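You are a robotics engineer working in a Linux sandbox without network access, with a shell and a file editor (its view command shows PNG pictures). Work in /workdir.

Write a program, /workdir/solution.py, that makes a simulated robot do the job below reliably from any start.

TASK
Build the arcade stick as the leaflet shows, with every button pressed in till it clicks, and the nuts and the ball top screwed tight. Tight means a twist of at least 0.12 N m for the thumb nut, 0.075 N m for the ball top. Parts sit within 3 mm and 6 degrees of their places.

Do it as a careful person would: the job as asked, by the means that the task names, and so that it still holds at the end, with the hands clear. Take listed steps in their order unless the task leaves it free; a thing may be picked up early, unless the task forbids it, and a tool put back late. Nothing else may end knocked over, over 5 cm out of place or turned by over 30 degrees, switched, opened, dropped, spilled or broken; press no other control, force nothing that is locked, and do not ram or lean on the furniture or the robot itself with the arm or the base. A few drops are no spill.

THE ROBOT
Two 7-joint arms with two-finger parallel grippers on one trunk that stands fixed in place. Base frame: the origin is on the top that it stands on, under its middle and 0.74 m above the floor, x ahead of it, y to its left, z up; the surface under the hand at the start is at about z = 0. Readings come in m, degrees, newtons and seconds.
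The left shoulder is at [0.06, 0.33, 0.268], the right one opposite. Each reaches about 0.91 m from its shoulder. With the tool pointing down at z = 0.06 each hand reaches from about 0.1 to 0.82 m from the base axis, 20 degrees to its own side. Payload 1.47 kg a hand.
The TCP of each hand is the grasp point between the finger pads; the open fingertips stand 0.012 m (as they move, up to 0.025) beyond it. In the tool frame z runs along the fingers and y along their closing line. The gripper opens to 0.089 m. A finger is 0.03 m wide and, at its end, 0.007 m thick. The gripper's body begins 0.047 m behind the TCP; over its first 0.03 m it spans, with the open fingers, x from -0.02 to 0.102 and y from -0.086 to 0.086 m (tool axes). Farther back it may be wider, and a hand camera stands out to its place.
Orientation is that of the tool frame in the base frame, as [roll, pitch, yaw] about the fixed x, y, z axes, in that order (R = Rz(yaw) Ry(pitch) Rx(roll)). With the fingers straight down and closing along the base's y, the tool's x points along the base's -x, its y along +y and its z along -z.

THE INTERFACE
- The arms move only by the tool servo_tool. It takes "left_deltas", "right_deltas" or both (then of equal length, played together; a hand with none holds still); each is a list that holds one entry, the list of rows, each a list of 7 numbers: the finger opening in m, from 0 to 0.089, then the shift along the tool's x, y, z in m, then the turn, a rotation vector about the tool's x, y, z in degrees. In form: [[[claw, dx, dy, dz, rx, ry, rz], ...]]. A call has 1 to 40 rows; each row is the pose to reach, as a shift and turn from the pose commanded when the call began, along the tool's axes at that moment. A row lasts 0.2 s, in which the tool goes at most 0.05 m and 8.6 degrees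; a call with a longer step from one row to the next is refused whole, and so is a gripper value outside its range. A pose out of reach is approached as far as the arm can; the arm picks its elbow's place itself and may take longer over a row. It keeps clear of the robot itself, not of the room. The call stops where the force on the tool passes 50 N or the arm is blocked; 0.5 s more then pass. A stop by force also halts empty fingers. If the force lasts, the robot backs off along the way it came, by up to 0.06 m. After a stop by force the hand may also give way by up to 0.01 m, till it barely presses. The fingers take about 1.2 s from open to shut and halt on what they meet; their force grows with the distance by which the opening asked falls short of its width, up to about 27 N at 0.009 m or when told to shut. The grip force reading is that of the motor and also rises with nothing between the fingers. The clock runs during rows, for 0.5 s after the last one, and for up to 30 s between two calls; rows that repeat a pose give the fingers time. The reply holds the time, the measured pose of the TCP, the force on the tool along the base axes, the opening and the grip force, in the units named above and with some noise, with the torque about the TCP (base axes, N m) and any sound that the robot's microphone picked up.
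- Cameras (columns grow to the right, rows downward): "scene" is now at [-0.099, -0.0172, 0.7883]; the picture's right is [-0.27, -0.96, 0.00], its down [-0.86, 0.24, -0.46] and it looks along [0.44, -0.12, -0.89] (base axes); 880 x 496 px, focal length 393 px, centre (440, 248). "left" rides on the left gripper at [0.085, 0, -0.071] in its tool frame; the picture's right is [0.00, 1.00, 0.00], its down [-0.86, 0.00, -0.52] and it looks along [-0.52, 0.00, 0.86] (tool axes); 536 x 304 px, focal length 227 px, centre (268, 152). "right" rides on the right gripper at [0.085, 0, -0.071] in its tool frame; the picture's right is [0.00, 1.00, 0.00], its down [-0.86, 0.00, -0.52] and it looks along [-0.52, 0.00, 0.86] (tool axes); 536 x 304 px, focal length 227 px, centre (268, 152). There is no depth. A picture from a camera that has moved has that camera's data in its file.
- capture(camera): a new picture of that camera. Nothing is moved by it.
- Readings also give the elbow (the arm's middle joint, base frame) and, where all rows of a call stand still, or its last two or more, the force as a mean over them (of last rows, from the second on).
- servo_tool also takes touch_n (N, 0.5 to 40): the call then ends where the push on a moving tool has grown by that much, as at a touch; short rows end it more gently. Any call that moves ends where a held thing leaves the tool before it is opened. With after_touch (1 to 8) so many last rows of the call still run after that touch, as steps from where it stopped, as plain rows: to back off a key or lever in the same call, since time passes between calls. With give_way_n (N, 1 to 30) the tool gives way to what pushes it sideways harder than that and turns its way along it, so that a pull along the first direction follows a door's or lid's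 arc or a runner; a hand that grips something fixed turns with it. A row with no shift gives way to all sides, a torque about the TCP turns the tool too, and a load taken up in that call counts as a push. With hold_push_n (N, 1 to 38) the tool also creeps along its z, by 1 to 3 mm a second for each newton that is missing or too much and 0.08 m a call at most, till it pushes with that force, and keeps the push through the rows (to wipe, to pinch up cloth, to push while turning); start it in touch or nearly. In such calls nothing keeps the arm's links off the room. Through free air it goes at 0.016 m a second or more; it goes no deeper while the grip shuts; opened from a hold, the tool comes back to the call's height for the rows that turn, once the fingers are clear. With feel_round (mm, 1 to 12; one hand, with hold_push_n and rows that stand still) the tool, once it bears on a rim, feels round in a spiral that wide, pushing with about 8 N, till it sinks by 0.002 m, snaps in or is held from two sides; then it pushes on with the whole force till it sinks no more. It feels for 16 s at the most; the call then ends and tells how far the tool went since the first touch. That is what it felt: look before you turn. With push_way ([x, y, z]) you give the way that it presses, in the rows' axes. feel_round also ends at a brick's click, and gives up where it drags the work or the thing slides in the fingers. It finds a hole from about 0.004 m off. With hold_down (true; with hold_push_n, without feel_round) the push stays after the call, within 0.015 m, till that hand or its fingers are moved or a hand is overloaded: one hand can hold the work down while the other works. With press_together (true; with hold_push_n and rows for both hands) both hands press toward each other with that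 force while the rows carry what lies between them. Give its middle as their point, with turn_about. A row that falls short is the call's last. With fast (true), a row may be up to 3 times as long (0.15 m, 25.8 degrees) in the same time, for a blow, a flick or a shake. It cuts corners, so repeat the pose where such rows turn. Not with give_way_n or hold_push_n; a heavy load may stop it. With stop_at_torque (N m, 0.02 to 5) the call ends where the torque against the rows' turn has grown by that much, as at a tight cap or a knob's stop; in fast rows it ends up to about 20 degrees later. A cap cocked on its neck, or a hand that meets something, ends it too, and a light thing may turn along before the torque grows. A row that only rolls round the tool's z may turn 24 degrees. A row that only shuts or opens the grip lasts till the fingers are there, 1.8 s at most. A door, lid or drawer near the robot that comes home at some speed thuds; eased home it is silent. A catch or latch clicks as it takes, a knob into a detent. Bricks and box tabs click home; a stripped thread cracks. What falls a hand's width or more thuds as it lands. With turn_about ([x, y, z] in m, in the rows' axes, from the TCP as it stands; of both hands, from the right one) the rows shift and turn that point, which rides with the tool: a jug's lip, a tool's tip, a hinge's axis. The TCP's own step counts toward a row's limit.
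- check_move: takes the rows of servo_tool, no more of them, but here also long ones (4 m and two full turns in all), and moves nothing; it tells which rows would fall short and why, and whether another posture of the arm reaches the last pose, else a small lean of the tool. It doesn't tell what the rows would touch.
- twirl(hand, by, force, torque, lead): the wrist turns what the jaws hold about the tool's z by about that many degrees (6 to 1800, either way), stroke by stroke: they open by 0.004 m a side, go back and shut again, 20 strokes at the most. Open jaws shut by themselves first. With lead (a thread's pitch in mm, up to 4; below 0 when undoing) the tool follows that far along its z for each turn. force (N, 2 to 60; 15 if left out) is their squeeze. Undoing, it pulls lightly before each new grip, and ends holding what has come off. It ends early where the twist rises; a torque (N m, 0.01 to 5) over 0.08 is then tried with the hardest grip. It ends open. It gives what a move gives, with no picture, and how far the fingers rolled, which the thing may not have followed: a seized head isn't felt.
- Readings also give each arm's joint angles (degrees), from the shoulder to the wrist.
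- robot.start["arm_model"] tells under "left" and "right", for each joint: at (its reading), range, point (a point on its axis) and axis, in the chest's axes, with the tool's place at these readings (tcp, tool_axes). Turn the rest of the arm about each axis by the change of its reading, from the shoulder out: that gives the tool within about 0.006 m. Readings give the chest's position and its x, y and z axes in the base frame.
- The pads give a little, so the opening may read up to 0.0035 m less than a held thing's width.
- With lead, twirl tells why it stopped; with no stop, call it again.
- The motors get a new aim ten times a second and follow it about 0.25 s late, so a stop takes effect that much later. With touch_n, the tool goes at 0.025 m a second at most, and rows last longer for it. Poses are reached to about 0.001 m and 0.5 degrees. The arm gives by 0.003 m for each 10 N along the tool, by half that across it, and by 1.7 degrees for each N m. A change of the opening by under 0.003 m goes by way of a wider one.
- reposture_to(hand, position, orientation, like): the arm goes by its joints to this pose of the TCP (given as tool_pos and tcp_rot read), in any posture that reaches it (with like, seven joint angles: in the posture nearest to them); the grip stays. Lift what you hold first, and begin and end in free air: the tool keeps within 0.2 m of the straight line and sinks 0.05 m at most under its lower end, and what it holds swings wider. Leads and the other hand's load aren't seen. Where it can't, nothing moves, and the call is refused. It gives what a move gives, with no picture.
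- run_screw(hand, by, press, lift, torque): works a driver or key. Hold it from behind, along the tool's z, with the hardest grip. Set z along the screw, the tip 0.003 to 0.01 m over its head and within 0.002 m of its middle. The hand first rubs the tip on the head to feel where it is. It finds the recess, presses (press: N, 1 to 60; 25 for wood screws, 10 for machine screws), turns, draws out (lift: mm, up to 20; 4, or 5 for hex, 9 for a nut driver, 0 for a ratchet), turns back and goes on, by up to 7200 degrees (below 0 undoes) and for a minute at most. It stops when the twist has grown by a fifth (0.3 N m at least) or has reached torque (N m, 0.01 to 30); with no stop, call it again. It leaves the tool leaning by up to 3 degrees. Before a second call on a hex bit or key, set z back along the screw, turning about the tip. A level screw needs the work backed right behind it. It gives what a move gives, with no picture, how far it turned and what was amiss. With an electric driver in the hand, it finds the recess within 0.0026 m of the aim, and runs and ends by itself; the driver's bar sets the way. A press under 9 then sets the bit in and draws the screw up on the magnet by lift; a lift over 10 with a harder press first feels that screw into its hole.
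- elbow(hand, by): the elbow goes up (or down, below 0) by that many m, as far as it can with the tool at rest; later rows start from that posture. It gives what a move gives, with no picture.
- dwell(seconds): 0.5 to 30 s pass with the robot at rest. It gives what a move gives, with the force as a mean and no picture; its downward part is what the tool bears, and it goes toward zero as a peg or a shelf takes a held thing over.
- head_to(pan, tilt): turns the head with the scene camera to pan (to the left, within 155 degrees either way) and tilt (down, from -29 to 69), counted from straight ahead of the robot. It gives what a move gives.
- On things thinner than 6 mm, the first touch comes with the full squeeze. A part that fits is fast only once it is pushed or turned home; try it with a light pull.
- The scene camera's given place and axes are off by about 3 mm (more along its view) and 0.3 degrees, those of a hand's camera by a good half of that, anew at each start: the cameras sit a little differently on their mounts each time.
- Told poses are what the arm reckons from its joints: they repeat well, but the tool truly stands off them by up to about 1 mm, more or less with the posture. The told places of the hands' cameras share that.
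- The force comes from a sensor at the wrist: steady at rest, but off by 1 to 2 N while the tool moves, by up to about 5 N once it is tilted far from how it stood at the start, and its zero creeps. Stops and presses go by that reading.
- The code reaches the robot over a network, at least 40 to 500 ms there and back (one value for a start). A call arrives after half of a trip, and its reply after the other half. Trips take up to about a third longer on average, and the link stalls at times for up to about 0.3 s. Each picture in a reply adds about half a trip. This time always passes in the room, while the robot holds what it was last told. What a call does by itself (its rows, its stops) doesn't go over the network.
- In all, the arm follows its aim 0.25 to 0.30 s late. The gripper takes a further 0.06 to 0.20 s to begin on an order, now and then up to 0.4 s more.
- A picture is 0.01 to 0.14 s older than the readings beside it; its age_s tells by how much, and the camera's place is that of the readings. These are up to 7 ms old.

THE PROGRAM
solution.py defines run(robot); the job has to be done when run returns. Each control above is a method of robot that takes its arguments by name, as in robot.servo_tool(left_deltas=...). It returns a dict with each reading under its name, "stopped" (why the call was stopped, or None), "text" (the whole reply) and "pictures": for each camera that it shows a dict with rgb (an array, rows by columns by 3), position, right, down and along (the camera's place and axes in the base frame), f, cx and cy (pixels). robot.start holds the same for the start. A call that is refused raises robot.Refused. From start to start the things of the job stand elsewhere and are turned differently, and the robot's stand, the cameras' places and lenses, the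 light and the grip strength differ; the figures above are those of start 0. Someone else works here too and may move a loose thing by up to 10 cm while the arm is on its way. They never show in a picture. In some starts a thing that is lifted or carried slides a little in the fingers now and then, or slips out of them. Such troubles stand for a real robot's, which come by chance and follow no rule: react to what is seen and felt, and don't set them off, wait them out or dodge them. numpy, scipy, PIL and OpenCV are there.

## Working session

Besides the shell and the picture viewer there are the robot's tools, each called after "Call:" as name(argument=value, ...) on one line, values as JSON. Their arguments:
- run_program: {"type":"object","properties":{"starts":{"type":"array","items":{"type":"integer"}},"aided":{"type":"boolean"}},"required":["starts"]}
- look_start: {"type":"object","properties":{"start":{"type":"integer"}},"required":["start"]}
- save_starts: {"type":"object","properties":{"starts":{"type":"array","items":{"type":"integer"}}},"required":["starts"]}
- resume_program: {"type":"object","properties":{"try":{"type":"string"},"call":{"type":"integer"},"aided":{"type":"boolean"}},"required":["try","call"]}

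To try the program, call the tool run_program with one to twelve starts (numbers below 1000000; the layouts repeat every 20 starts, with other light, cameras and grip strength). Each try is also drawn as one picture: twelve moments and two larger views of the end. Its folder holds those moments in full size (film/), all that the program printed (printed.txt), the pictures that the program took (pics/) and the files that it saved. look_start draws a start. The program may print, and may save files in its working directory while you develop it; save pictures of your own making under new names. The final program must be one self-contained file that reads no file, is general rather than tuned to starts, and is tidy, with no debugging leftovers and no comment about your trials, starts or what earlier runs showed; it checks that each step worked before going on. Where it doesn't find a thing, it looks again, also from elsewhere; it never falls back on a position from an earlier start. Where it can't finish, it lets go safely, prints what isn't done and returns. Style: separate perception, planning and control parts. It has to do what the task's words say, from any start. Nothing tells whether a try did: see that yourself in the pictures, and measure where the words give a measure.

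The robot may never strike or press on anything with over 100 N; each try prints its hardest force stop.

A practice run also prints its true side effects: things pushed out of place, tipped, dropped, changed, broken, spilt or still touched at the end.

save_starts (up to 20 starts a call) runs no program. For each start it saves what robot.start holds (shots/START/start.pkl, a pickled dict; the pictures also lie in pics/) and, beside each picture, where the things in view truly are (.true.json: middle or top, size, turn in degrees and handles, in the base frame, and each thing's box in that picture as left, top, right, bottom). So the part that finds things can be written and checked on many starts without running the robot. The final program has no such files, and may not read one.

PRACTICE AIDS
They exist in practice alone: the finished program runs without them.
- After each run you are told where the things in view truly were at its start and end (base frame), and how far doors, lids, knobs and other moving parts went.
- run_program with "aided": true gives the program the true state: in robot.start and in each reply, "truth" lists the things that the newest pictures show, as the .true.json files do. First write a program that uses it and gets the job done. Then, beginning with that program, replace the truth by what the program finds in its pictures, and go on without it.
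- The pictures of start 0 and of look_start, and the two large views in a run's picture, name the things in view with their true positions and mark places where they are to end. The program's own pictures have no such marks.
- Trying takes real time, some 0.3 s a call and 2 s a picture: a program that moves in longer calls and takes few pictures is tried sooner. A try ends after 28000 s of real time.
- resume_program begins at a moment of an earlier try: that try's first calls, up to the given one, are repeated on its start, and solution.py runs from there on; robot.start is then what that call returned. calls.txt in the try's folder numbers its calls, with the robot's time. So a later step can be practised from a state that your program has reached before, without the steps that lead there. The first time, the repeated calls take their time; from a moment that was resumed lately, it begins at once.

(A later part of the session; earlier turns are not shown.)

```bash
cd /workdir && cat src/vision.py src/finders.py
```

```text
from parts import *
# ============================================================================
# Perception: pictures and shape matching
# ============================================================================

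def finger_pieces(width):
    """Convex pieces (tool frame) that cover the fingers and their links."""
    half, tip = width / 2 / MM, fingertip(width) / MM
    pieces = [block((-16.5, 16.5), (half, half + 7.5), (tip + 0.5, tip - 12)),
              block((-16.5, 16.5), (half, half + 13), (tip - 10, tip - 40)),
              block((-15, 15), (half, half + 19), (tip - 33, tip - 46)),
              np.vstack([block((-12, 12), (half, half + 22), (tip - 43,)), block((-14, 14), (8, 52 + 0.6 * half), (-62,))])]
    return pieces + [piece * (1, -1, 1) for piece in pieces]


class Picture:
    """A picture with its camera's geometry, a mask of what the robot hides, and colour and edge maps."""

    HUES = {'orange': (10, 29, 0.55), 'brass': (35, 56, 0.42), 'teal': (170, 198, 0.42), 'blue': (210, 234, 0.36),
            'pale teal': (165, 205, 0.1), 'navy': (205, 245, 0.22), 'red': (-15, 9, 0.4)}
    EDGE_NOISE = 0.022

    def __init__(self, shot, correction, robot_spheres, fingers=()):
        self.told = Pose(shot['position'], np.column_stack([shot['right'], shot['down'], shot['along']]))
        self.lens = (float(shot['f']), shot['cx'] - 0.5, shot['cy'] - 0.5)
        self.correct(correction)
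        rgb = np.asarray(shot['rgb'], np.float32)
        self.size = np.array(rgb.shape[1::-1])
        self.clear = self._clear_of(robot_spheres, fingers)

        grey = self.clear & (np.ptp(rgb, axis=2) < 0.25 * rgb.max(2)) & (rgb.max(2) > 35) & (rgb.max(2) < 240)
        neutral = np.median(rgb[grey], 0) if grey.sum() > 500 else np.full(3, 110, np.float32)
        self.rgb = cv2.GaussianBlur(rgb * (110 / neutral), (0, 0), 0.7)
        gx, gy = (cv2.Sobel(np.log(self.rgb + 14), cv2.CV_32F, *order) / 8 for order in ((1, 0), (0, 1)))
        self.gradient = np.stack([gx, gy], 2) * self.clear[..., None, None]
        xx, xy, yy = (gx * gx).mean(2), (gx * gy).mean(2), (gy * gy).mean(2)
        self.edges = np.dstack([xx - yy, 2 * xy]) / (xx + yy + self.EDGE_NOISE ** 2)[..., None]
        self.edges[~self.clear] = 0
        self.colours = self._colour_masks()

    def correct(self, correction):
        """Sets the camera's geometry: the told one, shifted (mm), turned (degrees) and zoomed (percent)."""
        self.correction = np.array(correction, float)
        camera = self.told @ Pose(self.correction[:3] * MM, rot_vec(self.correction[3:6]))
        f, cx, cy = self.lens
        self.eye, self.f = camera.p, f * (1 + self.correction[6] / 100)
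        self.matrix = np.array([[self.f, 0, cx], [0, self.f, cy], [0, 0, 1]]) @ camera.R.T

    def without(self, pieces):
        """The same picture with the convex `pieces` masked out as well."""
        hidden = np.zeros(self.clear.shape, np.uint8)
        for piece in pieces:
            if ((piece - self.eye) @ self.matrix[2]).min() > 0.01:
                cv2.fillConvexPoly(hidden, cv2.convexHull(self.project(piece).round().astype(np.int32)), 1)
        masked = copy.copy(self)
        masked.clear = self.clear & (cv2.dilate(hidden, np.ones((5, 5), np.uint8)) == 0)
        return masked

    def _clear_of(self, spheres, fingers):
        rays = unit(self.rays(np.dstack(np.meshgrid(*(np.arange(2, n, 4) for n in self.size)))))
        centres = spheres[:, :3] - self.eye
        ahead = rays.astype(np.float32) @ centres.T.astype(np.float32)
        hit = (ahead > np.sqrt(np.maximum(norm(centres) ** 2 - spheres[:, 3] ** 2, 0))).any(-1)
        hidden = cv2.resize(hit.astype(np.uint8), tuple(self.size), interpolation=cv2.INTER_NEAREST)
        for piece in fingers:
            cv2.fillConvexPoly(hidden, cv2.convexHull(self.project(piece).round().astype(np.int32)), 1)
        hidden[[0, -1]] = hidden[:, [0, -1]] = 1
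        return cv2.dilate(hidden, np.ones((3, 3), np.uint8)) == 0

    def _colour_masks(self):
        hue, saturation, value = cv2.split(cv2.cvtColor(self.rgb, cv2.COLOR_RGB2HSV))
        masks = {name: ((hue - low) % 360 < high - low) & (saturation > least) & (value > 22)
                 for name, (low, high, least) in self.HUES.items()}
        plain = np.where(self.clear & (saturation < 0.25), value, 110)[::4, ::4]
        around = cv2.medianBlur(np.clip(plain, 0, 255).astype(np.uint8), 25).astype(np.float32)
        relative = value / np.maximum(cv2.resize(around, tuple(self.size)), 40)
        masks['white'] = (relative > 1.27) & (saturation < 0.2)
        masks['dark'] = (relative < 0.6) & (saturation < 0.3)
        masks['dim'] = (relative < 0.84) & (saturation < 0.3)
        return {name: mask & self.clear for name, mask in masks.items()}

    def project(self, points):
        h = (points - self.eye) @ self.matrix.T
        return h[..., :2] / np.maximum(h[..., 2:], 0.01)

    def rays(self, pixels):
        pixels = np.asarray(pixels, float)
        return np.concatenate([pixels, np.ones_like(pixels[..., :1])], -1) @ np.linalg.inv(self.matrix).T

    def on_level(self, pixels, z):
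        """Where the rays through `pixels` meet the level z."""
        rays = self.rays(pixels)
        return self.eye + rays * (z - self.eye[2]) / np.minimum(rays[..., 2:], -1e-3)

    def pixel_size(self, point):
        return float(max((point - self.eye) @ self.matrix[2], 0.01) / self.f)

    def at(self, image, pixels):
        """Values of `image` at the nearest pixels; beyond the border, those of the border."""
        u, v = np.moveaxis(np.clip(pixels + 0.5, 0, self.size - 1).astype(int), -1, 0)
        return image[v, u]

    def sees(self, points):
        return self.at(self.clear, self.project(points))


@dataclass
class Outline:
    """Points on a shape's visible edges (part frame), with their normals in the picture and their pieces' contrast."""
    points: np.ndarray
    normals: np.ndarray
    contrast: np.ndarray

    def agreement(self, picture, pixels):
        """How well the picture's edges at `pixels` run along the outline, from -1 to 1."""
        nx, ny = self.normals.T
        aligned = np.sum(picture.at(picture.edges, pixels) * np.c_[nx * nx - ny * ny, 2 * nx * ny], -1)
        if not self.contrast.any():
            return aligned
        gx, gy = np.einsum('...nak,nk->a...n', picture.at(picture.gradient, pixels), self.contrast)
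        outward, along = gx * nx + gy * ny, gx * ny - gy * nx
        signed = (outward * np.abs(outward) - along ** 2) / (gx * gx + gy * gy + picture.EDGE_NOISE ** 2)
        return np.where(self.contrast.any(1), signed, aligned)


class Hull:
    """A convex piece's silhouette in a picture."""

    def __init__(self, picture, piece, pose):
        pixels = picture.project(pose(piece))
        order = cv2.convexHull(pixels.astype(np.float32), returnPoints=False)[:, 0]
        self.corners, self.pixels = piece[order], pixels[order]
        run = np.roll(self.pixels, -1, 0) - self.pixels
        self.outward = unit(run[:, ::-1] * (1, -1))
        self.lengths = np.r_[0, np.cumsum(norm(run))]

    def samples(self, spacing):
        along = np.arange(min(spacing, self.lengths[-1]) / 2, self.lengths[-1], spacing)
        side = np.searchsorted(self.lengths, along, 'right') - 1
        share = ((along - self.lengths[side]) / np.diff(self.lengths)[side])[:, None]
        return self.corners[side] * (1 - share) + np.roll(self.corners, -1, 0)[side] * share, self.outward[side]

    def distance(self, pixels):
        return (pixels @ self.outward.T - np.sum(self.pixels * self.outward, 1)).max(1)


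def outline(picture, shape, pose, count=130):
    """The edges of `shape` at `pose`; each piece hides those behind it."""
    pieces = shape.pieces[::1 if pose.inverse()(picture.eye)[2] > 0 else -1]
    hulls = [Hull(picture, piece, pose) for piece in (*pieces, *shape.sunk)]
    spacing = max(sum(hull.lengths[-1] for hull in hulls) / count, 1.2)
    points, normals, contrast = [], [], []
    for k, hull in enumerate(hulls):
        samples, outward = hull.samples(spacing)
        pixels = picture.project(pose(samples))
        free = np.ones(len(samples), bool)
        for cover in hulls[k + 1:len(pieces)]:
            free &= cover.distance(pixels) > 0.7
        if shape.sunk and k >= len(pieces) - 1:
            free &= hulls[-1 if k < len(pieces) else len(pieces) - 1].distance(pixels) < 0
        points.append(samples[free])
        normals.append(outward[free])
        contrast.append(np.tile(shape.contrast[k] if k < len(shape.contrast) else ANY, (free.sum(), 1)))
    return Outline(np.vstack(points), np.vstack(normals), np.vstack(contrast))


def support(picture, edges, pose, shifts):
    """For each shift of the pose, the outline's summed agreement with the picture and the count of its visible points."""
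    pixels = picture.project(pose(edges.points) + shifts[:, None])
    return edges.agreement(picture, pixels).sum(1), picture.at(picture.clear, pixels).sum(1)


def search(pictures, shape, pose, span, step, turns=(0,), count=90):
    """The pose within `span` of `pose`, and turned by one of `turns`, that the pictures support best."""
    ticks = np.arange(-int(span / step), int(span / step) + 1) * step
    shifts = np.array([(x, y, 0) for x in ticks for y in ticks if np.hypot(x, y) <= span + step / 2])
    best = (-np.inf, pose)
    for turn in turns:
        turned = Pose(pose.p, rot_z(turn) @ pose.R)
        outlines = [outline(picture, shape, turned, count) for picture in pictures]
        agreement, seen = np.sum([support(p, edges, turned, shifts) for p, edges in zip(pictures, outlines)], 0)
        score = agreement / np.maximum(seen, 0.6 * max(len(edges.points) for edges in outlines))
        if score.max() > best[0]:
            best = (score.max(), turned.shifted(shifts[score.argmax()]))
    return best[1]


def nearest_edges(picture, edges, pixels, reach):
    """For each outline pixel, the signed distance to the strongest edge across it, and whether there is one."""
    steps = np.arange(-reach - 0.75, reach + 0.76, 0.25)
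    grid = (pixels[:, None] + steps[:, None] * edges.normals[:, None]).astype(np.float32)
    profile = cv2.remap(picture.rgb, grid[..., 0], grid[..., 1], cv2.INTER_CUBIC, borderMode=cv2.BORDER_REPLICATE)
    rise = (profile[:, 4:] - profile[:, :-4]) / (profile.mean(1, keepdims=True) + 30)
    slope = np.where(edges.contrast.any(1)[:, None], np.einsum('nsk,nk->ns', rise, edges.contrast), norm(rise))
    peak = np.clip(slope.argmax(1), 1, slope.shape[1] - 2)
    before, top, after = (slope[np.arange(len(peak)), peak + k] for k in (-1, 0, 1))
    offset = steps[2:-2][peak] + 0.25 * np.clip((before - after) / (2 * (before - 2 * top + after) - 1e-9), -1, 1)
    aligned = edges.agreement(picture, pixels + offset[:, None] * edges.normals) > 0.3
    return offset, aligned & (top >= np.maximum(before, after))


@dataclass
class Fit:
    """A fitted pose; `quality` is the share of the visible outline that lies on edges, `seen` the share that is visible."""
    pose: Pose
    quality: float
    seen: float


SLIDE = (0, 1)
SLIDE_AND_TURN = (0, 1, 5)
CAMERA = (6, 7, 8, 9, 10, 11, 12)
CAMERA_STIFFNESS = (0.7, 0.7, 0.3, 70, 70, 70, 8)


def refine(pictures, shape, pose, freedoms, reaches=(2.5, 1.5, 1.5), count=200, trust=0.05):
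    """Moves `pose` along its `freedoms` till the outline lies on the pictures' edges.

    The freedoms count x, y, z, the turns about them, and then the entries of the pictures' common correction.
    `trust` holds the pose at its first value where the edges say little.
    """
    stiffness = np.r_[np.full(6, trust), CAMERA_STIFFNESS][list(freedoms)]
    departure = np.r_[np.zeros(6), pictures[0].correction][list(freedoms)]

    def moved(values):
        change = np.zeros(13)
        change[list(freedoms)] = values
        if max(freedoms) in CAMERA:
            for picture in pictures:
                picture.correct(correction + change[6:])
        return Pose(pose.p + change[:3] * MM, rot_vec(change[3:6]) @ pose.R)

    def across(trial):
        return np.concatenate([np.sum(p.project(trial(e.points)) * e.normals, 1) for p, e in zip(pictures, outlines)])

    for reach in (*reaches, None):
        correction = pictures[0].correction
        outlines = [outline(picture, shape, pose, count) for picture in pictures]
        measured = [(*nearest_edges(p, e, p.project(pose(e.points)), reach or 1.5), p.sees(pose(e.points)))
                    for p, e in zip(pictures, outlines) if len(e.points)]
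        if not measured:
            return Fit(pose, 0.0, 0.0)
        offset, found, visible = map(np.concatenate, zip(*measured))
        found &= visible
        if reach is None or found.sum() < 8:
            break
        now = across(pose)
        slopes = np.column_stack([(across(moved(0.1 * axis)) - now) / 0.1 for axis in np.eye(len(freedoms))])[found]
        values = np.zeros(len(freedoms))
        for scale in (reach, reach / 2, reach / 4, reach / 4):
            weighted = slopes.T / (1 + ((slopes @ values - offset[found]) / scale) ** 2)
            values = np.linalg.solve(weighted @ slopes + np.diag(stiffness), weighted @ offset[found] - stiffness * departure)
        pose, departure = moved(values), departure + values
    closeness = np.where(found, np.exp(-0.5 * (offset / 0.8) ** 2), 0)
    return Fit(pose, float(closeness.sum() / max(visible.sum(), 8)), float(visible.mean()))


def colour_share(picture, shape, pose, colours):
    """The share of the shape's visible silhouette that shows one of these colours."""
    pixels = picture.project(pose(np.vstack(shape.pieces)))
    low = np.clip(pixels.min(0).astype(int), 0, picture.size - 1)
    high = np.clip(pixels.max(0).astype(int) + 2, low + 1, picture.size)
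    inside = np.zeros((high - low)[::-1], np.uint8)
    cv2.fillConvexPoly(inside, cv2.convexHull((np.clip(pixels - low, -5000, 5000)).round().astype(np.int32)), 1)
    window = np.s_[low[1]:high[1], low[0]:high[0]]
    inside = (inside > 0) & picture.clear[window]
    coloured = np.any([picture.colours[name][window] for name in colours], 0)
    return float((coloured & inside).sum() / max(inside.sum(), 1))


from vision import *
# ============================================================================
# Perception: finding the room and the parts
# ============================================================================

CELL = 0.0025
TABLE_X = np.arange(-0.07, 0.74, CELL)
TABLE_Y = np.arange(-1.05, 0.50, CELL)


def table_grid(z):
    return np.dstack([*np.meshgrid(TABLE_X, TABLE_Y, indexing='ij'), np.full((len(TABLE_X), len(TABLE_Y)), z)])


def from_above(pictures, z, value):
    """The mean of `value(picture, pixels, points)` over the pictures that see each cell of the level z, and their count."""
    points = table_grid(z)
    total, count = np.zeros((2, *points.shape[:2]), np.float32)
    for picture in pictures:
        pixels = picture.project(points)
        seen = picture.at(picture.clear, pixels)
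        total[seen] += value(picture, pixels[seen], points[seen])
        count += seen
    return total / np.maximum(count, 1), count


def colour_from_above(pictures, z, colours):
    return from_above(pictures, z, lambda picture, pixels, _: np.any([picture.at(picture.colours[c], pixels) for c in colours], 0))[0]


def lines_from_above(pictures, direction):
    """How much each cell of the table looks like an edge that runs along `direction`."""
    def agreement(picture, pixels, points):
        tx, ty = unit(picture.project(points + MM * np.array(direction)) - pixels).T
        return np.sum(picture.at(picture.edges, pixels) * np.c_[ty * ty - tx * tx, -2 * tx * ty], 1)
    return from_above(pictures, 0.0, agreement)


def find_wall(pictures, left_of_it):
    """The y of the line where the table meets the wall on the right, or None."""
    agreement, count = lines_from_above(pictures, (1, 0, 0))
    length = (count > 0).sum(0) * CELL
    score = agreement.sum(0) * CELL / np.maximum(length, 0.3) * (TABLE_Y < left_of_it)
    if score.max() < 0.4:
        return None
    nearest = TABLE_Y[score > max(0.4, 0.75 * score.max())].max()
    around = (TABLE_Y > nearest - 0.015) & (TABLE_Y < nearest + CELL) & (score > 0.3)
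    return float(np.average(TABLE_Y[around], weights=score[around]))


def find_leaflets(pictures, beyond):
    """The long edges across the back of the table at x > `beyond`, as (y from, y to, x)."""
    agreement, _ = lines_from_above(pictures, (0, 1, 0))
    edge = cv2.blur(cv2.dilate(agreement, np.ones((3, 1))), (9, 1)) > 0.45
    edge = cv2.morphologyEx((edge & (TABLE_X > beyond)[:, None]).astype(np.uint8), cv2.MORPH_CLOSE, np.ones((1, 5)))
    edge = cv2.morphologyEx(edge, cv2.MORPH_OPEN, np.ones((1, int(0.17 / CELL) | 1)))
    leaflets = []
    for left, top, width, *_ in sorted(cv2.connectedComponentsWithStats(edge)[2][1:].tolist(), key=lambda box: box[1]):
        low, high, foot = TABLE_Y[left] - 0.008, TABLE_Y[left + width - 1] + 0.008, TABLE_X[top] + CELL
        if not any(a < (low + high) / 2 < b for a, b, _ in leaflets):
            leaflets.append((low, high, foot))
    return leaflets


def stencil(size, inside):
    """A filter that averages over the cells within `size` of its middle where `inside(points)` holds."""
    ticks = np.arange(-int(size / CELL), int(size / CELL) + 1) * CELL
    weights = inside(np.dstack(np.meshgrid(ticks, ticks, indexing='ij'))).astype(np.float32)
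    return weights / weights.sum()


def peaks(score, least, apart, most):
    """Table positions of the strongest local maxima."""
    score, found, cells = score.copy(), [], int(apart / CELL)
    while len(found) < most and score.max() > least:
        i, j = np.unravel_index(score.argmax(), score.shape)
        found.append(np.array([TABLE_X[i], TABLE_Y[j], 0.0]))
        cv2.circle(score, (int(j), int(i)), cells, 0, -1)
    return found


def find_case(pictures):
    """The open case, by its navy rim."""
    navy = colour_from_above(pictures, CASE.height, CASE.colours)
    guesses = []
    for yaw in range(-150, -29, 10):
        def band(low, high):
            edge = Solid(np.zeros(2), 0, 0, CASE.half, yaw)
            return stencil(0.17, lambda xy: (edge.plan_distance(xy) > low) & (edge.plan_distance(xy) < high))
        score = cv2.filter2D(navy, -1, band(-0.01, 0) - 0.5 * band(-1, -0.035) - 0.7 * band(0.015, 0.03))
        guesses += [(score.max(), upright(p, yaw)) for p in peaks(score, 0.25, 0.1, 1)]
    if not guesses:
        return None
    pose = search(pictures, CASE.shape, max(guesses, key=lambda guess: guess[0])[1], 0.012, 0.0015, np.arange(-7, 7.1, 1))
    fit = refine(pictures, CASE.shape, pose, SLIDE_AND_TURN)
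    return fit if fit.quality > 0.35 else None


def find_panel(pictures, z=STAND_HEIGHT[PANEL], least=0.35):
    """The panel, at the height z or on the table, by its printed ring and its holes."""
    teal = colour_from_above(pictures, z + PANEL.height, PANEL.colours)
    ring = sum(weight * stencil(0.046, lambda xy: np.abs(norm(xy) - radius) < 0.003)
               for radius, weight in ((0.021, -0.6), (0.031, 1), (0.041, -0.6)))
    to_ring = Pose(np.r_[LEVER_AT * MM, 0])
    about_ring = PANEL.shape.placed(to_ring.inverse())
    fits = []
    for centre in peaks(cv2.filter2D(teal, -1, ring), 0.12, 0.05, 3):
        near = sorted(pictures, key=lambda picture: norm(picture.eye - centre) - picture.sees(centre))[:2]
        pose = search(near, about_ring, upright(centre + z * UP), 0.004, 0.002, np.arange(0, 360, 3.0))
        pose = search(near, about_ring, pose, 0.003, 0.001, np.arange(-3, 3.1, 1))
        fits.append(refine(pictures, PANEL.shape, pose @ to_ring.inverse(), SLIDE_AND_TURN))
        if fits[-1].quality > 0.5:
            break
    if z < CASE.height:
        fits += [refine(pictures, PANEL.shape, fit.pose.raised(-z), SLIDE_AND_TURN, (8, 5, 2.5, 1.5)) for fit in fits]
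    return max((fit for fit in fits if fit.quality > least and fit.seen > 0.1), key=lambda fit: fit.quality, default=None)


LEAST_COLOUR = {LEVER: 0.05, BOARD: 0.17, NUT: 0.3, WHITE: 0.3, WASHER: 0.4}
SEARCH_SPAN = {LEVER: 0.044, SLEEVE: 0.017}
USUAL_QUALITY = {LEVER: 0.8, BOARD: 0.8, NUT: 0.85, SLEEVE: 0.8, WASHER: 0.8, BALL: 0.9}


def merit(kind, fit):
    """A fit's quality in relation to what a true part of this kind reaches."""
    return fit.quality / USUAL_QUALITY.get(kind, 0.68)


def match_part(picture, kind, pose, span):
    """The best fit of an upright part of this kind near `pose`, at any turn."""
    step = 1.3 * picture.pixel_size(pose.p)
    if kind.symmetry:
        pose = search([picture], kind.shape, pose, span, max(1.7 * step, 0.002), np.arange(0, kind.symmetry, 7.5), count=60)
        pose = search([picture], kind.shape, pose, 0.004, step, (-5, -2.5, 0, 2.5, 5))
        return refine([picture], kind.shape, pose, SLIDE_AND_TURN)
    return refine([picture], kind.shape, search([picture], kind.shape, pose, span, step), SLIDE)


def find_parts(picture, kinds, likely):
    """The upright parts (kind, fit) that the picture shows, the surest first; `likely(points)` weighs the places."""
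    found = []
    for kind in kinds:
        foot = STAND_HEIGHT.get(kind, 0.0)
        level = foot + 0.7 * kind.height
        size = kind.radius or kind.half[1]
        disc = stencil(3 * size, lambda xy: norm(xy) < size)
        surround = stencil(3 * size, lambda xy: (norm(xy) > 2 * size) & (norm(xy) < 3 * size))
        colour = colour_from_above([picture], level, kind.colours)
        colour[colour > 0] *= likely(table_grid(level)[colour > 0])
        least = LEAST_COLOUR.get(kind, 0.45)
        score = cv2.filter2D(colour, -1, disc - (0.3 if kind is LEVER else 0.7) * surround)
        for centre in peaks(score, 0.6 * least, 1.6 * size, kind.count + 5):
            fit = match_part(picture, kind, upright(centre + foot * UP), SEARCH_SPAN.get(kind, 0.6 * size + 0.003))
            if merit(kind, fit) > 0.68 and fit.seen > 0.6 and colour_share(picture, kind.shape, fit.pose, kind.colours) > least:
                found.append((kind, fit))
    distinct = []
    for kind, fit in sorted(found, key=lambda entry: -merit(*entry)):
        if not any(overlap(kind, fit.pose, other, known.pose) for other, known in distinct):
            distinct.append((kind, fit))
    return distinct


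def sight_held(picture, kind, expected):
    """Fits a part that is held at about `expected` and may have slid down. Returns the fit and how far the part leans."""
    flat = SLIDE_AND_TURN if kind.symmetry else SLIDE
    starts = [search([picture], kind.shape, expected.raised(-slid * MM), 0.004, 0.0006) for slid in (0, 4, 8)]
    fit = refine([picture], kind.shape, starts[0], flat, count=300)
    slid = max((refine([picture], kind.shape, start, flat + (2,), count=300) for start in starts), key=lambda fit: fit.quality)
    log('      held0', (fit.pose.p - expected.p) / MM, round(fit.quality, 2), 'slid', (slid.pose.p - expected.p) / MM, round(slid.quality, 2))  # DEV
    if norm(fit.pose.p - expected.p) > 0.002 or fit.quality < 0.8 * slid.quality:
        fit = slid
    return fit, 0.0 if kind is BALL else refine([picture], kind.shape, fit.pose, flat + (2, 3, 4), count=300).pose.tilt


def overlap(kind, pose, other, other_pose):
    """Whether two parts could not both stand where they are said to."""
    return norm(pose.p[:2] - other_pose.p[:2]) < sum(k.radius or k.half[1] for k in (kind, other)) - 0.006
```

```bash
cd /workdir && cat src/scene.py src/planning.py
```

```text
from finders import *
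# ============================================================================
# Perception: what is known of the scene
# ============================================================================

PANEL_LEVEL = CASE.height + PANEL.height
KIT_BORDER = 0.35
ARM_FOOT = Solid(np.array([0.06, -0.33]), 0.009, 0.063)


@dataclass(eq=False)
class Part:
    """A loose part; `merit` tells how sure the find is, and `grain` is the size of a pixel in the picture that showed it."""
    kind: Kind
    pose: Pose
    merit: float
    grain: float

    def solid(self):
        return solid_of(self.kind, self.pose)


def solid_of(kind, pose):
    return Solid(pose.p, pose.p[2] + kind.height, kind.radius, kind.half, pose.yaw)


def solids_of(kind, pose):
    if kind in BUTTONS:
        return [Solid(pose.p, pose.p[2] + 0.024, kind.radius), Solid(pose.p, pose.p[2] + kind.height, kind.radius - 0.004)]
    return [solid_of(kind, pose)] + [Solid(pose.p, pose.p[2] + 0.083, 0.005)] * (kind is LEVER)


class Scene:
    """The room, the case with what is mounted in it (kind and pose in the case's frame), and the loose parts."""

    def __init__(self, room):
        self.room = room
        self.case = None
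        self.mounted = []
        self.loose = []
        self.stands = []

    def missing(self, kind):
        return kind.count - sum(other is kind for other, _ in self.mounted)

    @property
    def closed(self):
        return not self.missing(PANEL)

    def solids(self, without=None):
        """Everything on the table that the hand has to keep clear of."""
        if self.case is None:
            return [Solid(np.zeros(2), 0.09, half=(1, 1))]
        solids = [Solid(np.array([0, self.case.p[1] + KIT_BORDER + 0.52]), 0.065, half=(1, 0.5)), ARM_FOOT, *self.stands]
        if not self.closed:
            for u, v, half in ((106, 0, (4, 75)), (-106, 0, (4, 75)), (0, 71, (110, 4)), (0, -71, (110, 4))):
                solids.append(Solid(self.case((u * MM, v * MM, 0)), CASE.height, 0, np.array(half) * MM, self.case.yaw))
        solids += [Solid(self.case(np.r_[stud * MM, 0]), 0.063, 0.003) for stud in STUDS]
        placed = [(kind, self.case @ seat) for kind, seat in self.mounted]
        for kind, pose in placed + [(part.kind, part.pose) for part in self.loose if part is not without]:
            solids += solids_of(kind, pose)
        return solids

    def likely(self, points):
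        """How likely a loose part stands at these places: not at all in fixed things, less so among the neighbouring kit."""
        ground = points * (1, 1, 0)
        free = (self.room.distance(ground) > 0.003) & (norm(ground - (0.015, 0, 0)) > 0.075)
        for solid in [solid_of(CASE, self.case), ARM_FOOT] + [part.solid() for part in self.loose if part.kind is PANEL]:
            free &= solid.plan_distance(points) > 0.003
        return free * np.where(self.foreign(points), 0.6, 1.0)

    def foreign(self, points):
        return points[..., 1] > self.case.p[1] + KIT_BORDER

    def in_plain_view(self, picture, part):
        corners = part.pose(np.vstack(part.kind.shape.pieces)[::5])
        ray = np.linspace(part.pose.raised(0.7 * part.kind.height).p, picture.eye, 40)
        blockers = self.solids(without=part) + [solid_of(CASE, self.case)]
        return picture.sees(corners).mean() > 0.85 and all(solid.distance(ray).min() > 0.002 for solid in blockers)

    def update(self, picture, held=None):
        """Brings the loose parts up to date with what the picture shows."""
        if held is not PANEL:
            self._update_panel(picture)
        picture = picture.without([self.case(PANEL_PRINT[0] + CASE.height * UP)])
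        found = [Part(kind, fit.pose, merit(kind, fit) * fit.seen ** 0.3 - 0.3 * self.foreign(fit.pose.p), picture.pixel_size(fit.pose.p))
                 for kind, fit in find_parts(picture, [kind for kind in LOOSE_KINDS if self.missing(kind)], self.likely)]
        for part in [part for part in self.loose if part.kind is not PANEL]:
            rivals = [new for new in found if overlap(new.kind, new.pose, part.kind, part.pose)]
            grain = picture.pixel_size(part.pose.p)
            if rivals:
                moved = rivals[0].kind is part.kind and norm(rivals[0].pose.p - part.pose.p) > 0.008 and rivals[0].merit > 0.85
                keep = self._worth(part) > max(map(self._worth, rivals)) and not (moved and grain < 1.5 * part.grain)
                found = [new for new in found if not (keep and new in rivals)]
            else:
                doubted = grain < 0.75 * part.grain or colour_share(picture, part.kind.shape, part.pose, part.kind.colours) < 0.04
                keep = not (doubted and self.in_plain_view(picture, part))
            if not keep:
                self.loose.remove(part)
        self.loose += found
        for kind in LOOSE_KINDS:
            spare = self.of_kind(kind)[self.missing(kind) - (held is kind):]
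            self.loose = [part for part in self.loose if part not in spare or part.merit > 0.8]

    def confirm(self, picture, part):
        """Takes in a close picture of a part; returns the part as it shows there, or None if it has gone."""
        kind = part.kind
        self.update(picture)
        there = [other for other in self.loose if overlap(other.kind, other.pose, kind, part.pose)]
        same = [other for other in there if other.kind is kind and norm(other.pose.p - part.pose.p) < 0.012]
        if there and not same:
            return None
        fit = refine([picture], kind.shape, (same or [part])[0].pose, SLIDE_AND_TURN if kind.symmetry else SLIDE, (5, 2.5, 1.5, 1.5))
        self.loose = [other for other in self.loose if other not in same]
        if merit(kind, fit) < (0.5 if same else 0.8):
            return None
        self.loose.append(Part(kind, fit.pose, merit(kind, fit), picture.pixel_size(fit.pose.p)))
        return self.loose[-1]

    def complete(self):
        """Whether every part that is still to be mounted has been found."""
        return all(len(self.of_kind(kind)) >= self.missing(kind) for kind in LOOSE_KINDS)

    @staticmethod
    def _worth(part):
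        return part.merit - 0.3 * np.log2(part.grain)

    def _update_panel(self, picture):
        for part in self.candidates(PANEL):
            fit = refine([picture], PANEL.shape, part.pose, SLIDE_AND_TURN, (4, 2.5, 1.5))
            if fit.seen > 0.45 and fit.quality < 0.3:
                self.loose.remove(part)
            elif fit.seen > 0.45:
                part.pose = fit.pose
        if not self.closed and not self.candidates(PANEL):
            self.add_panel(find_panel([picture]))

    def add_panel(self, fit):
        if fit is not None:
            self.loose = [part for part in self.loose if part.kind is not PANEL] + [Part(PANEL, fit.pose, fit.quality, 0.001)]

    def take(self, part):
        """Notes that a part has been lifted; its stand stays."""
        self.loose = [other for other in self.loose if other is not part]
        if part.kind in STAND_HEIGHT and part.pose.p[2] > 0.005:
            self.stands.append(solid_of(part.kind, part.pose))

    def of_kind(self, kind):
        return sorted((part for part in self.loose if part.kind is kind), key=lambda part: -part.merit)

    def candidates(self, kind):
        """The loose parts that may be of this kind, the likeliest first; from afar, the ball looks like an orange button."""
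        alike = [part for part in self.loose if {part.kind, kind} == {ORANGE, BALL} and part.grain > 0.001]
        return self.of_kind(kind) + sorted(alike, key=lambda part: part.merit)

    def track_case(self, picture):
        """Fits the case, or the panel on it, to the picture; returns whether that worked."""
        hidden = [piece for kind, seat in self.mounted if kind is not PANEL for piece in self.showing(kind, seat)]
        picture = picture.without(hidden)
        shape = PANEL.shape.placed(Pose(CASE.height * UP)) if self.closed else CASE.shape
        fit = refine([picture], shape, self.case, SLIDE_AND_TURN, (3.5, 2.5, 1.5, 1.5), count=400, trust=6)
        log('   case', fit.pose.p[:2] / MM, round(fit.pose.yaw, 2), round(fit.quality, 2), round(fit.seen, 2))  # DEV
        if fit.quality < 0.35 or fit.seen < 0.12:
            return False
        self.case = fit.pose
        return True

    def refind_case(self, picture):
        """Looks for the case anywhere in the picture; returns whether it is there."""
        fit = find_panel([picture], CASE.height) if self.closed else find_case([picture])
        if fit is not None:
            self.case = upright(fit.pose.p * (1, 1, 0), fit.pose.yaw)
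        return fit is not None

    def locate(self, picture, kind, seat):
        """Where the picture shows a part of this kind, if that is about at `seat`; else None."""
        if kind is PANEL:
            fit = refine([picture], PANEL.shape, self.case @ seat, SLIDE_AND_TURN, (4, 2.5, 1.5), count=400)
            log('   sits panel', (fit.pose.p - (self.case @ seat).p) / MM, round(fit.quality, 2), round(fit.seen, 2))  # DEV
            return fit.pose if fit.quality > 0.5 and norm(fit.pose.p - (self.case @ seat).p) < 0.0025 else None
        shape = Shape(self.showing(kind, seat), kind.shape.contrast)
        picture = picture.without([piece for other in self.mounted if other[0] is SLEEVE and kind is WASHER for piece in self.showing(*other)])
        fit = refine([picture], shape, Pose(), SLIDE, (4, 2.5, 1.5))
        coloured = colour_share(picture, shape, fit.pose, kind.colours)
        log('   sits', kind.name, fit.pose.p[:2] / MM, round(fit.quality, 2), round(fit.seen, 2), 'colour', round(coloured, 2))  # DEV
        if fit.quality > 0.4 and norm(fit.pose.p) < 0.0028 and (kind not in (TEAL, ORANGE) or coloured > 0.3):
            return fit.pose @ self.case @ seat
        return None

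    def showing(self, kind, seat):
        """The pieces of a mounted part that are not under the panel."""
        floor = PANEL_LEVEL if self.closed else 0.0
        pieces = [piece for piece in kind.shape.placed(self.case @ seat).pieces if piece[:, 2].max() > floor]
        return [np.maximum(piece, (-np.inf, -np.inf, floor)) for piece in pieces]
from scene import *
# ============================================================================
# Planning: postures and routes
# ============================================================================

@dataclass
class Site:
    """A planned visit: the posture at the hover point, the tool poses there and at the work, and the line between them."""
    q: np.ndarray
    hover: Pose
    work: Pose
    way_up: np.ndarray
    cost: float


class Planner:
    """Chooses postures and joint-space routes for one arm that keep clear of the room, the things and the robot."""

    LINK_MARGIN = (0.014, 0.045)
    PALM_MARGIN = (0.004, 0.025)
    FINGER_MARGIN = (0.0005, 0.008)
    TRAVEL_MARGIN = (0.012, 0.03)
    SELF_MARGIN = (0.022, 0.034)
    LINK_FLOOR = 0.09
    STRAIGHT_WRIST = 15.0
    CLUTTER_HEIGHT = 0.03
    LIMIT_MARGIN = np.array([8, 8, 8, 3, 8, 8, 10])

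    def __init__(self, kin, scene, rest_of_robot):
        self.kin = kin
        self.scene = scene
        self.rest_of_robot = rest_of_robot
        self.shunned = []
        self.random = np.random.default_rng(0)

    def slack(self, q, width, solids, load=None, travelling=False):
        """Clearance of postures `q`: below 0 is too close, 1 or more is ample."""
        fingers = finger_spheres(width)
        hand = np.vstack([PALM_SPHERES, fingers] + ([] if load is None else [load]))
        centres, radii = self.kin.spheres(q, hand)
        n_links, n_palm = len(self.kin.link_of), len(PALM_SPHERES)
        link_of = np.r_[self.kin.link_of, np.full(len(hand), 6)]
        margin = np.array([self.LINK_MARGIN] * n_links + [self.PALM_MARGIN] * n_palm
                          + [self.FINGER_MARGIN] * (len(hand) - n_palm))
        margin[link_of == 5] = (0.01, 0.03)
        if travelling:
            margin = np.maximum(margin, self.TRAVEL_MARGIN)
        gap = self.scene.room.distance(centres)
        floor = np.select([link_of == 0, link_of < 6], [-1.0, self.LINK_FLOOR], self.CLUTTER_HEIGHT if travelling else -0.01)
        floor[n_links:n_links + n_palm] = self.CLUTTER_HEIGHT if travelling else 0.01
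        gap = np.minimum(gap, centres[..., 2] - floor)
        hand_centres = centres[..., n_links:, :]
        low, high = hand_centres.reshape(-1, 3).min(0), hand_centres.reshape(-1, 3).max(0)
        for solid in solids:
            reach = norm(np.array(solid.half)) + solid.radius + 0.06
            if solid.top > low[2] - 0.06 and norm(solid.centre[:2] - np.clip(solid.centre[:2], low[:2], high[:2])) < reach:
                gap[..., n_links:] = np.minimum(gap[..., n_links:], solid.distance(hand_centres))
        slack = ((gap - radii - margin[:, 0]) / (margin[:, 1] - margin[:, 0]))[..., link_of > 0].min(-1)

        others = np.vstack([self.rest_of_robot, self.kin.foot_guard])
        gaps = [self._gap(centres[..., link_of > 0, :], radii[link_of > 0], others[:, :3], others[:, 3])]
        for near, far in ((link_of <= 1, link_of >= 4), (link_of == 1, link_of == 3), (link_of == 2, link_of >= 5), (link_of == 3, link_of == 6)):
            gaps.append(self._gap(centres[..., near, :], radii[near], centres[..., far, :], radii[far]))
        own = (np.min(gaps, 0) - self.SELF_MARGIN[0]) / (self.SELF_MARGIN[1] - self.SELF_MARGIN[0])
        return np.minimum(slack, own)

    @staticmethod
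    def _gap(a, ra, b, rb):
        a, b = a.astype(np.float32), b.astype(np.float32)
        square = np.sum(a * a, -1)[..., None] + np.sum(b * b, -1)[..., None, :] - 2 * a @ np.swapaxes(b, -1, -2)
        return (np.sqrt(np.maximum(square, 0)) - (ra[:, None] + rb).astype(np.float32)).min((-1, -2))

    def strain(self, q):
        """Penalty for postures near the joint limits or a singularity, with the wrist bent back or the elbow swung out."""
        near_limit = np.maximum(1 - self.kin.limit_gap(q) / (3 * self.LIMIT_MARGIN), 0) ** 2
        J = self.kin.jacobian(q) * np.array([1, 1, 1, 0.25, 0.25, 0.25])[:, None]
        weakest = np.sqrt(np.maximum(np.linalg.eigvalsh(J @ np.swapaxes(J, -1, -2))[..., 0], 0))
        axes, origins = self.kin.frames(q)
        swing, behind = axes[3][..., 2, 1], np.maximum(-0.15 - origins[3][..., 0], 0)
        bent_back = q[..., 5] < self.STRAIGHT_WRIST
        return (4 * near_limit.sum(-1) + 8 * np.maximum(1 - weakest / 0.07, 0) ** 2 + 3 * swing ** 2 + 25 * behind + 4 * bent_back
                + np.maximum(np.abs(q[..., 1]) - 60, 0) / 5)

    def sites(self, options, now, width, solids, rise, load=None, spin=0.0, slanted=False):
        """Yields ways to work at one of `options` (pose, extra cost), coming down from `rise` above it; good ones first.

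        With `spin`, the tool must also be free to roll that many degrees to either side.
        With `slanted`, it comes down on a line that leans half as much as the tool.
        """
        ways_up = np.array([UP - slanted * pose.R[:, 2] for pose, _ in options])
        ways_up /= ways_up[:, 2:]
        batches = [self.kin.postures(pose) for pose, _ in options]
        q = np.concatenate(batches)
        which = np.concatenate([np.full(len(b), k) for k, b in enumerate(batches)])
        fits = (self.kin.limit_gap(q) > self.LIMIT_MARGIN + spin * np.eye(7)[6]).all(1)
        q, which = q[fits], which[fits]
        if not len(q):
            return
        cost = self.strain(q) + np.array([extra for _, extra in options])[which]
        for posture in self.shunned:
            cost += 20 * (np.abs(q - posture)[:, :6].max(1) < 20)
        if now is not None:
            cost += np.abs(q - now)[:, :6].max(1) / 50 + np.abs(q - now)[:, 6] / 150
        slack = np.concatenate([self.slack(chunk, width, solids) for chunk in np.array_split(q, len(q) // 300 + 1)])
        order = np.argsort(np.where(slack > 0, cost + self._crowding(slack), np.inf))[:(slack > 0).sum()]
        for first in range(0, min(len(order), 900), 60):
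            batch = order[first:first + 60]
            hovers, extra = self._approaches(q[batch], width, solids, rise * ways_up[which[batch]], load, spin)
            for k in np.argsort(cost[batch] + extra)[:min(np.isfinite(extra).sum(), 4)]:
                work, way_up = options[which[batch[k]]][0], ways_up[which[batch[k]]]
                yield Site(hovers[k], work.shifted(rise * way_up), work, way_up, float(cost[batch[k]] + extra[k]))

    def can_sink(self, q, shift, way_up, width, solids):
        """Whether the tool can go on from posture `q` by `shift`, sideways first and then down."""
        down = shift[2] * way_up
        above = self.kin.follow(q, shift - down, steps=1)[-1]
        return self.slack(self.kin.follow(above, down, steps=5), width, solids).min() > -0.15

    def _approaches(self, q, width, solids, rise, load, spin):
        """The hover postures that lead down to `q`, and their extra costs; infinite where the way isn't free."""
        path = self.kin.follow(q, rise, steps=5)
        rolls = [self.kin.follow(q, np.zeros(3), way * spin * UP, steps=int(spin / 20) + 1) for way in (1, -1) if spin]
        checked = np.concatenate([path, *rolls])
        slack = np.minimum(self.slack(checked, width, solids).min(0), self.slack(path[-1], width, solids, load, True) + 0.01)
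        ends = self.kin.frames(path[[0, -1]])[1][6]
        fits = (self.kin.limit_gap(checked) > self.LIMIT_MARGIN / 2).all((0, 2)) & (norm(ends[1] - ends[0] - rise) < 0.004)
        return path[-1], np.where(fits & (slack > 0), self._crowding(slack) + self.strain(path[-1]) / 2, np.inf)

    @staticmethod
    def _crowding(slack):
        return 8 * np.maximum(1 - slack, 0) ** 2

    def route(self, start, goal, width, solids, load=None):
        """Postures to pass through on the way from `start` to `goal`, or None."""
        def slack(q):
            return self.slack(q, width, solids, load, travelling=True)

        ends = np.array([start, goal])
        allowed = np.minimum(slack(ends) - 0.05, 0)

        def clear(a, b):
            line = np.linspace(a, b, int(np.abs(b - a).max() / 2.5) + 2)
            near_end = np.abs(line[:, None] - ends).max(-1) < 25
            need = np.where(near_end, allowed, 0).min(1)
            coarse = slice(len(line) // 8, None, len(line) // 4 + 1)
            return bool((slack(line[coarse]) >= need[coarse]).all() and (slack(line) >= need).all())

        if clear(start, goal):
            return self._split([start, goal])
        lifted = [self.kin.follow(ends, h * UP)[-1] for h in (0.06, 0.14)]
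        middle = [(pair[0] + pair[1]) / 2 for pair in lifted]
        for spread in (12, 30, 60):
            blend = self.random.random((150, 1))
            vias = lifted[0][0] * blend + lifted[0][1] * (1 - blend) + self.random.normal(0, spread, (150, 7))
            vias = np.vstack(middle + lifted + [vias])
            vias = vias[(self.kin.limit_gap(vias) > self.LIMIT_MARGIN / 2).all(1)]
            vias = vias[slack(vias) > 0.3]
            length = norm(vias - start) + norm(vias - goal) + 150 * (1 + self.kin.frames(vias)[0][6][:, 2, 2])
            vias = vias[np.argsort(length)[:30]]
            from_start, to_goal = [], []
            for via in vias:
                first, second = clear(start, via), clear(via, goal)
                if first and second:
                    return self._split([start, via, goal])
                from_start += [via] * first
                to_goal += [via] * second
            for a, b in sorted(itertools.product(from_start, to_goal), key=lambda ab: norm(ab[0] - ab[1]))[:40]:
                if clear(a, b):
                    return self._split([start, a, b, goal])
        return None

    def _split(self, postures):
        """Cuts the legs that the robot would refuse: where the tool strays, and long ones with the wrist bent back."""
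        result = []
        for a, b in zip(postures, postures[1:]):
            track = self.kin.frames(np.linspace(a, b, 15))[1][6]
            strays = norm(track - np.linspace(track[0], track[-1], 15)).max() > 0.14
            sinks = track[:, 2].min() < min(track[0, 2], track[-1, 2]) - 0.03
            awkward = min(a[5], b[5]) < self.STRAIGHT_WRIST and np.abs(b - a)[:6].max() > 40
            result += self._split([a, (a + b) / 2, b]) if strays or sinks or awkward else [b]
        return result
```

```bash
cd /workdir && cat src/grasps.py src/control.py
```

```text
from planning import *
# ============================================================================
# Planning: grasps, seats and views
# ============================================================================

@dataclass
class Handling:
    """How a kind is held and put in. Heights of the part's foot are over the table.

    width: what the grip reads on it; contact: height of the grip over its foot; depth: how far the fingertips reach below that;
    meets: foot height where it first can bear on something; enters: foot height to lower it to; seat: foot height when done.
    """
    width: float
    contact: float
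    depth: float
    meets: float
    enters: float
    seat: float
    play: float = 0.014


HANDLING = {
    LEVER: Handling(0.052, 0.032, 0.007, 0.022, 0.008, 0.008),
    BOARD: Handling(0.040, 0.006, 0.004, 0.022, 0.013, 0.013),
    PANEL: Handling(0.0595, 0.003, 0.005, 0.063, 0.048, 0.048, play=0.0085),
    NUT: Handling(0.0195, 0.0105, 0.0065, 0.063, 0.056, 0.051),
    TEAL: Handling(0.0328, 0.022, 0.006, 0.051, 0.044, 0.030),
    ORANGE: Handling(0.0328, 0.022, 0.006, 0.051, 0.044, 0.030),
    WHITE: Handling(0.0268, 0.022, 0.006, 0.051, 0.044, 0.030),
    SLEEVE: Handling(0.0136, 0.030, 0.008, 0.091, 0.042, 0.042),
    WASHER: Handling(0.0375, 0.0012, 0.0032, 0.091, 0.0545, 0.051),
    BALL: Handling(0.0347, 0.0148, 0.0098, 0.091, 0.085, 0.082)}


def seat_at(kind, spot):
    """Where a part belongs, in the case's frame; `spot` is in mm."""
    return Pose([*np.array(spot) * MM, HANDLING[kind].seat])


def entry_to(kind, seat):
    """Where the fingers leave a part, before it is pressed or screwed home."""
    return seat.raised(HANDLING[kind].enters - HANDLING[kind].seat)


def pinch(kind, pose, heading, pitch, inset=0.007):
    """The tool pose that grips an upright part from outside; leaning fingers hold it `inset` below their middle line."""
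    handling, R = HANDLING[kind], tool_down(heading, pitch)
    depth = min(handling.depth, 0.005) if pitch else handling.depth
    tool = Pose(pose.raised(handling.contact).p - R @ (np.sign(pitch) * inset, 0, fingertip(handling.width) - depth), R)
    lowest = tool((np.sign(pitch) * FINGER_HALF_WIDTH, 0, fingertip(handling.width)))[2]
    return tool.raised(max(0.0015 - lowest, 0))


def panel_pinch(pose, flipped, pitch):
    """The tool pose that dips a corner of each finger into a hole of the panel, to pinch the web between them."""
    back, front = WHITE_HOLES[0], ORANGE_HOLES[0]
    across = unit(back - front)
    middle = (back - 12.3 * across + front + 15.3 * across) / 2 * MM
    R = tool_down(bearing(across) - 90 + 180 * flipped, pitch if flipped else -pitch)
    dip = min(HANDLING[PANEL].depth, pose.p[2] + PANEL.height - 0.0003)
    corner = (FINGER_HALF_WIDTH if flipped else -FINGER_HALF_WIDTH, 0, fingertip(0.061))
    return pose @ Pose(np.r_[middle, PANEL.height - dip] - R @ corner, R)


def grasps(kind, pose, leaning=False, inset=0.007):
    """Tool poses that take the part, with their costs. A part taken `leaning` has to be set down and taken anew."""
    if kind is PANEL:
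        return [(panel_pinch(pose, flipped, pitch), abs(pitch - 42) / 4 + flipped) for flipped in (0, 1) for pitch in (42, 36, 48)]
    headings = pose.yaw + np.arange(0, 360, {LEVER: 90, BOARD: 180}.get(kind, 15))
    pitches = (-58, -48, -35, -20, 20, 35, 48) if leaning else (0,)
    return [(pinch(kind, pose, heading, pitch, inset), abs(pitch) / 15 + (pitch < 0)) for heading in headings for pitch in pitches]


def placings(kind, target, in_hand, step=15):
    """Tool poses that bring the held part to `target`."""
    return [target @ Pose(R=rot_z(turn)) @ in_hand.inverse() for turn in np.arange(0, 360, kind.symmetry or step)]


def with_view_of(scene, tools):
    """Costs for tool poses over the case: the camera sees the open case best from its rim, the panel from its middle."""
    off_middle = [norm((tool(CAMERA_IN_TOOL.p) - scene.case.p)[:2]) for tool in tools]
    return [(tool, 15 * off if scene.closed else 50 * max(0.095 - off, 0)) for tool, off in zip(tools, off_middle)]


def room_at(scene, points):
    """How far these places on the table are from the nearest thing."""
    solids = scene.solids() + [solid_of(CASE, scene.case)]
    return np.min([scene.room.distance(points * (1, 1, 0))] + [solid.plan_distance(points) for solid in solids], 0)


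def free_spots(scene, kind, near):
    """Poses on the table where a part can be stood and taken from straight above, with their costs."""
    points = table_grid(0.0)[::6, ::6].reshape(-1, 3)
    points = points[(points[:, 0] > 0.13) & (points[:, 0] < 0.47) & (points[:, 1] > scene.room.wall_y + 0.15)]
    points = points[norm(points[:, :2] - ARM_FOOT.centre) > 0.26]
    cost = 150 * np.maximum(kind.reach + 0.04 - room_at(scene, points), 0) + 3 * norm((points - near)[:, :2])
    spots = []
    for k in np.argsort(cost):
        if len(spots) < 3 and all(norm(points[k] - spot.p) > 0.06 for spot, _ in spots):
            spots += [(upright(points[k]), cost[k])]
    turns = np.arange(0, kind.symmetry, 45) if kind.symmetry else [0]
    return [(upright(spot.p, turn), cost) for spot, cost in spots for turn in turns]


def load_spheres(kind, in_hand):
    """Spheres (tool frame) round a held part."""
    if kind is PANEL:
        spheres = [(x, y, 0.0015, 0.018) for x in np.linspace(-0.1, 0.1, 7) for y in np.linspace(-0.065, 0.065, 5)]
    else:
        spheres = [(0, 0, kind.height / 2, max(kind.reach, kind.height / 2))]
    spheres = np.array(spheres)
    return np.c_[in_hand(spheres[:, :3]), spheres[:, 3]]


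def views(target, distance, aside=(0,)):
    """Tool poses from which the camera sees `target`, by one of the angles `aside` off its middle; the straighter down, the cheaper."""
    options = []
    for heading, pitch, angle in itertools.product(range(0, 360, 30), (-46, -31, -15, 0), aside):
        R = tool_down(heading, pitch)
        camera = Pose(R=R) @ CAMERA_IN_TOOL
        cost = abs(pitch + 31) / 10 + 3 * abs(np.sin(np.radians(heading)))
        options.append((Pose(target - distance * camera.R @ rot_y(angle)[:, 2] - camera.p, R), cost))
    return options
from grasps import *
# ============================================================================
# Control: the arms
# ============================================================================

OUT_OF_REACH = 'the place is out of reach'


class Arm:
    """One arm's moves. It keeps track of the commanded pose, which the rows are relative to."""

    def __init__(self, link, side):
        self.link = link
        self.side = side
        self.kin = Kinematics(link.robot.start['arm_model'][side], np.array(link.reply['chest position']))
        self.aim = self.pose
        self.opening = FULL_OPEN

    def reading(self, name):
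        return np.array(self.link.reply[f'{self.side}_{name}'])

    @property
    def pose(self):
        return Pose(self.reading('tool_pos'), Rotation.from_euler('xyz', self.reading('tcp_rot'), degrees=True).as_matrix())

    @property
    def q(self):
        return self.reading('joint angles')

    @property
    def width(self):
        return float(self.reading('width'))

    @property
    def force(self):
        return self.reading('force')

    def spheres(self):
        centres, radii = self.kin.spheres(self.q, np.vstack([PALM_SPHERES, finger_spheres(self.width)]))
        return np.c_[centres, radii]

    def aim_for(self, pose):
        """The pose to command so that the tool comes to stand at `pose`, given how far it stands off its aim now."""
        return pose.shifted(self.aim.p - self.pose.p)

    def call(self, name, **arguments):
        """Runs a control that leaves the tool wherever it ends."""
        reply = self.link.call(name, hand=self.side, **arguments)
        self.aim = self.pose
        return reply

    def play(self, poses, opening=None, **options):
        """Sends the tool through `poses`, one row each; returns why it stopped early, or None."""
        opening = self.opening if opening is None else float(np.clip(opening, 0, FULL_OPEN))
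        back = self.aim.inverse()
        rows = [[opening, *map(float, back(p.p)), *map(float, turn_of(back.R @ p.R))] for p in poses]
        reply = self.link.call('servo_tool', **{f'{self.side}_deltas': [rows]}, **options)
        self.opening = opening
        short = 'out of reach' in reply['text'] and norm(self.pose.p - poses[-1].p) > 0.002
        stopped = reply['stopped'] or (OUT_OF_REACH if short else None)
        self.aim = self.pose if stopped or 'hold_push_n' in options else poses[-1]
        return stopped

    def line(self, start, goal, step):
        turn = turn_of(goal.R @ start.R.T)
        count = int(max(1, np.ceil(norm(goal.p - start.p) / step), np.ceil(norm(turn) / 8)))
        return [Pose(start.p + (goal.p - start.p) * t, rot_vec(turn * t) @ start.R) for t in np.arange(1, count + 1) / count]

    def move(self, *goals, opening=None, step=0.04, rest=0, **options):
        """Straight moves through `goals`, followed by `rest` rows at rest."""
        poses = [self.aim]
        for goal in goals:
            poses += self.line(poses[-1], goal, step)
        return self.play(poses[1:] + poses[-1:] * rest, opening, **options)

    def shift(self, by, **options):
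        return self.move(self.aim.shifted(np.asarray(by, float)), **options)

    def roll(self, degrees, lead=0.0, start=None):
        """Poses that turn the tool about its z and advance it by `lead` per turn; the first rows give the fingers time."""
        angles = np.r_[np.sign(degrees) * np.array([0.5, 1]), np.linspace(0, degrees, int(abs(degrees) / 23.5) + 2)[1:]]
        return [(start or self.aim) @ Pose((0, 0, lead * angle / 360), rot_z(angle)) for angle in angles]

    def grip(self, opening):
        return self.play([self.aim], opening)

    def reposture(self, q, pose=None):
        pose = self.kin.tool(q) if pose is None else pose
        reply = self.call('reposture_to', position=pose.p.tolist(), like=q.tolist(),
                          orientation=Rotation.from_matrix(pose.R).as_euler('xyz', degrees=True).tolist())
        if not reply['stopped']:
            self.aim = pose
        return reply['stopped']


class Link:
    """The line to the robot; it remembers the newest readings."""

    def __init__(self, robot):
        self.robot = robot
        self.reply = robot.start
        self.clicks = 0

    def call(self, name, **arguments):
        self.reply = {**self.reply, **getattr(self.robot, name)(**arguments)}
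        heard = [line for line in self.reply['text'].splitlines() if line.startswith('heard')]
        self.clicks += any('snap' in line or 'click' in line for line in heard)
        self.calls = getattr(self, 'calls', 0) + 1  # DEV
        extra = [l for l in self.reply['text'].split('\n') if not l.startswith(('left_', 'right_', 'chest', 'head', 'time', 'left j', 'right j', 'taken'))]  # DEV
        extra = [l.split('; the commanded')[0].replace('(right hand): the force on the tool changed by as much as was asked', 'touch') for l in extra]  # DEV
        if name != 'capture' and any(extra): log('     #', self.calls, name, self.reply['time'], extra, np.array(self.reply['right_force']))  # DEV
        return self.reply
STOP_AT_TROUBLE = False  # DEV
def truth(worker, kind, pose):  # DEV
    things = [t for t in worker.link.reply.get('truth') or [] if t['name'].endswith(kind.name)]  # DEV
    if not things: return ''  # DEV
    t = min(things, key=lambda t: norm(np.array(t['centre'][:2]) - pose.p[:2]))  # DEV
    return f"TRUE {(np.array(t['centre']) * 1000).round().astype(int).tolist()} yaw {t.get('yaw')} tilt {t.get('tilt')} z {t.get('foot_top_z')}"  # DEV
def dump(worker, shot):  # DEV
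    import pickle  # DEV
    state = dict(reply={k: v for k, v in worker.link.reply.items() if k not in ('pictures', 'text')}, correction=worker.correction, rest=worker.planner.rest_of_robot, spheres=worker.arm.spheres()[:len(worker.arm.kin.link_of)],  # DEV
                 case=worker.scene.case and (worker.scene.case.p, worker.scene.case.R), room=(worker.scene.room.wall_y, worker.scene.room.leaflets), load=worker.load and (worker.load.kind.name, worker.load.in_hand.p, worker.load.in_hand.R),  # DEV
                 mounted=[(k.name, s.p) for k, s in worker.scene.mounted], loose=[(p.kind.name, p.pose.p, p.pose.R, p.merit, p.grain) for p in worker.scene.loose], stands=[vars(s) for s in worker.scene.stands])  # DEV
    with open('states.pkl', 'ab') as out: pickle.dump((worker.link.calls, state), out)  # DEV
```

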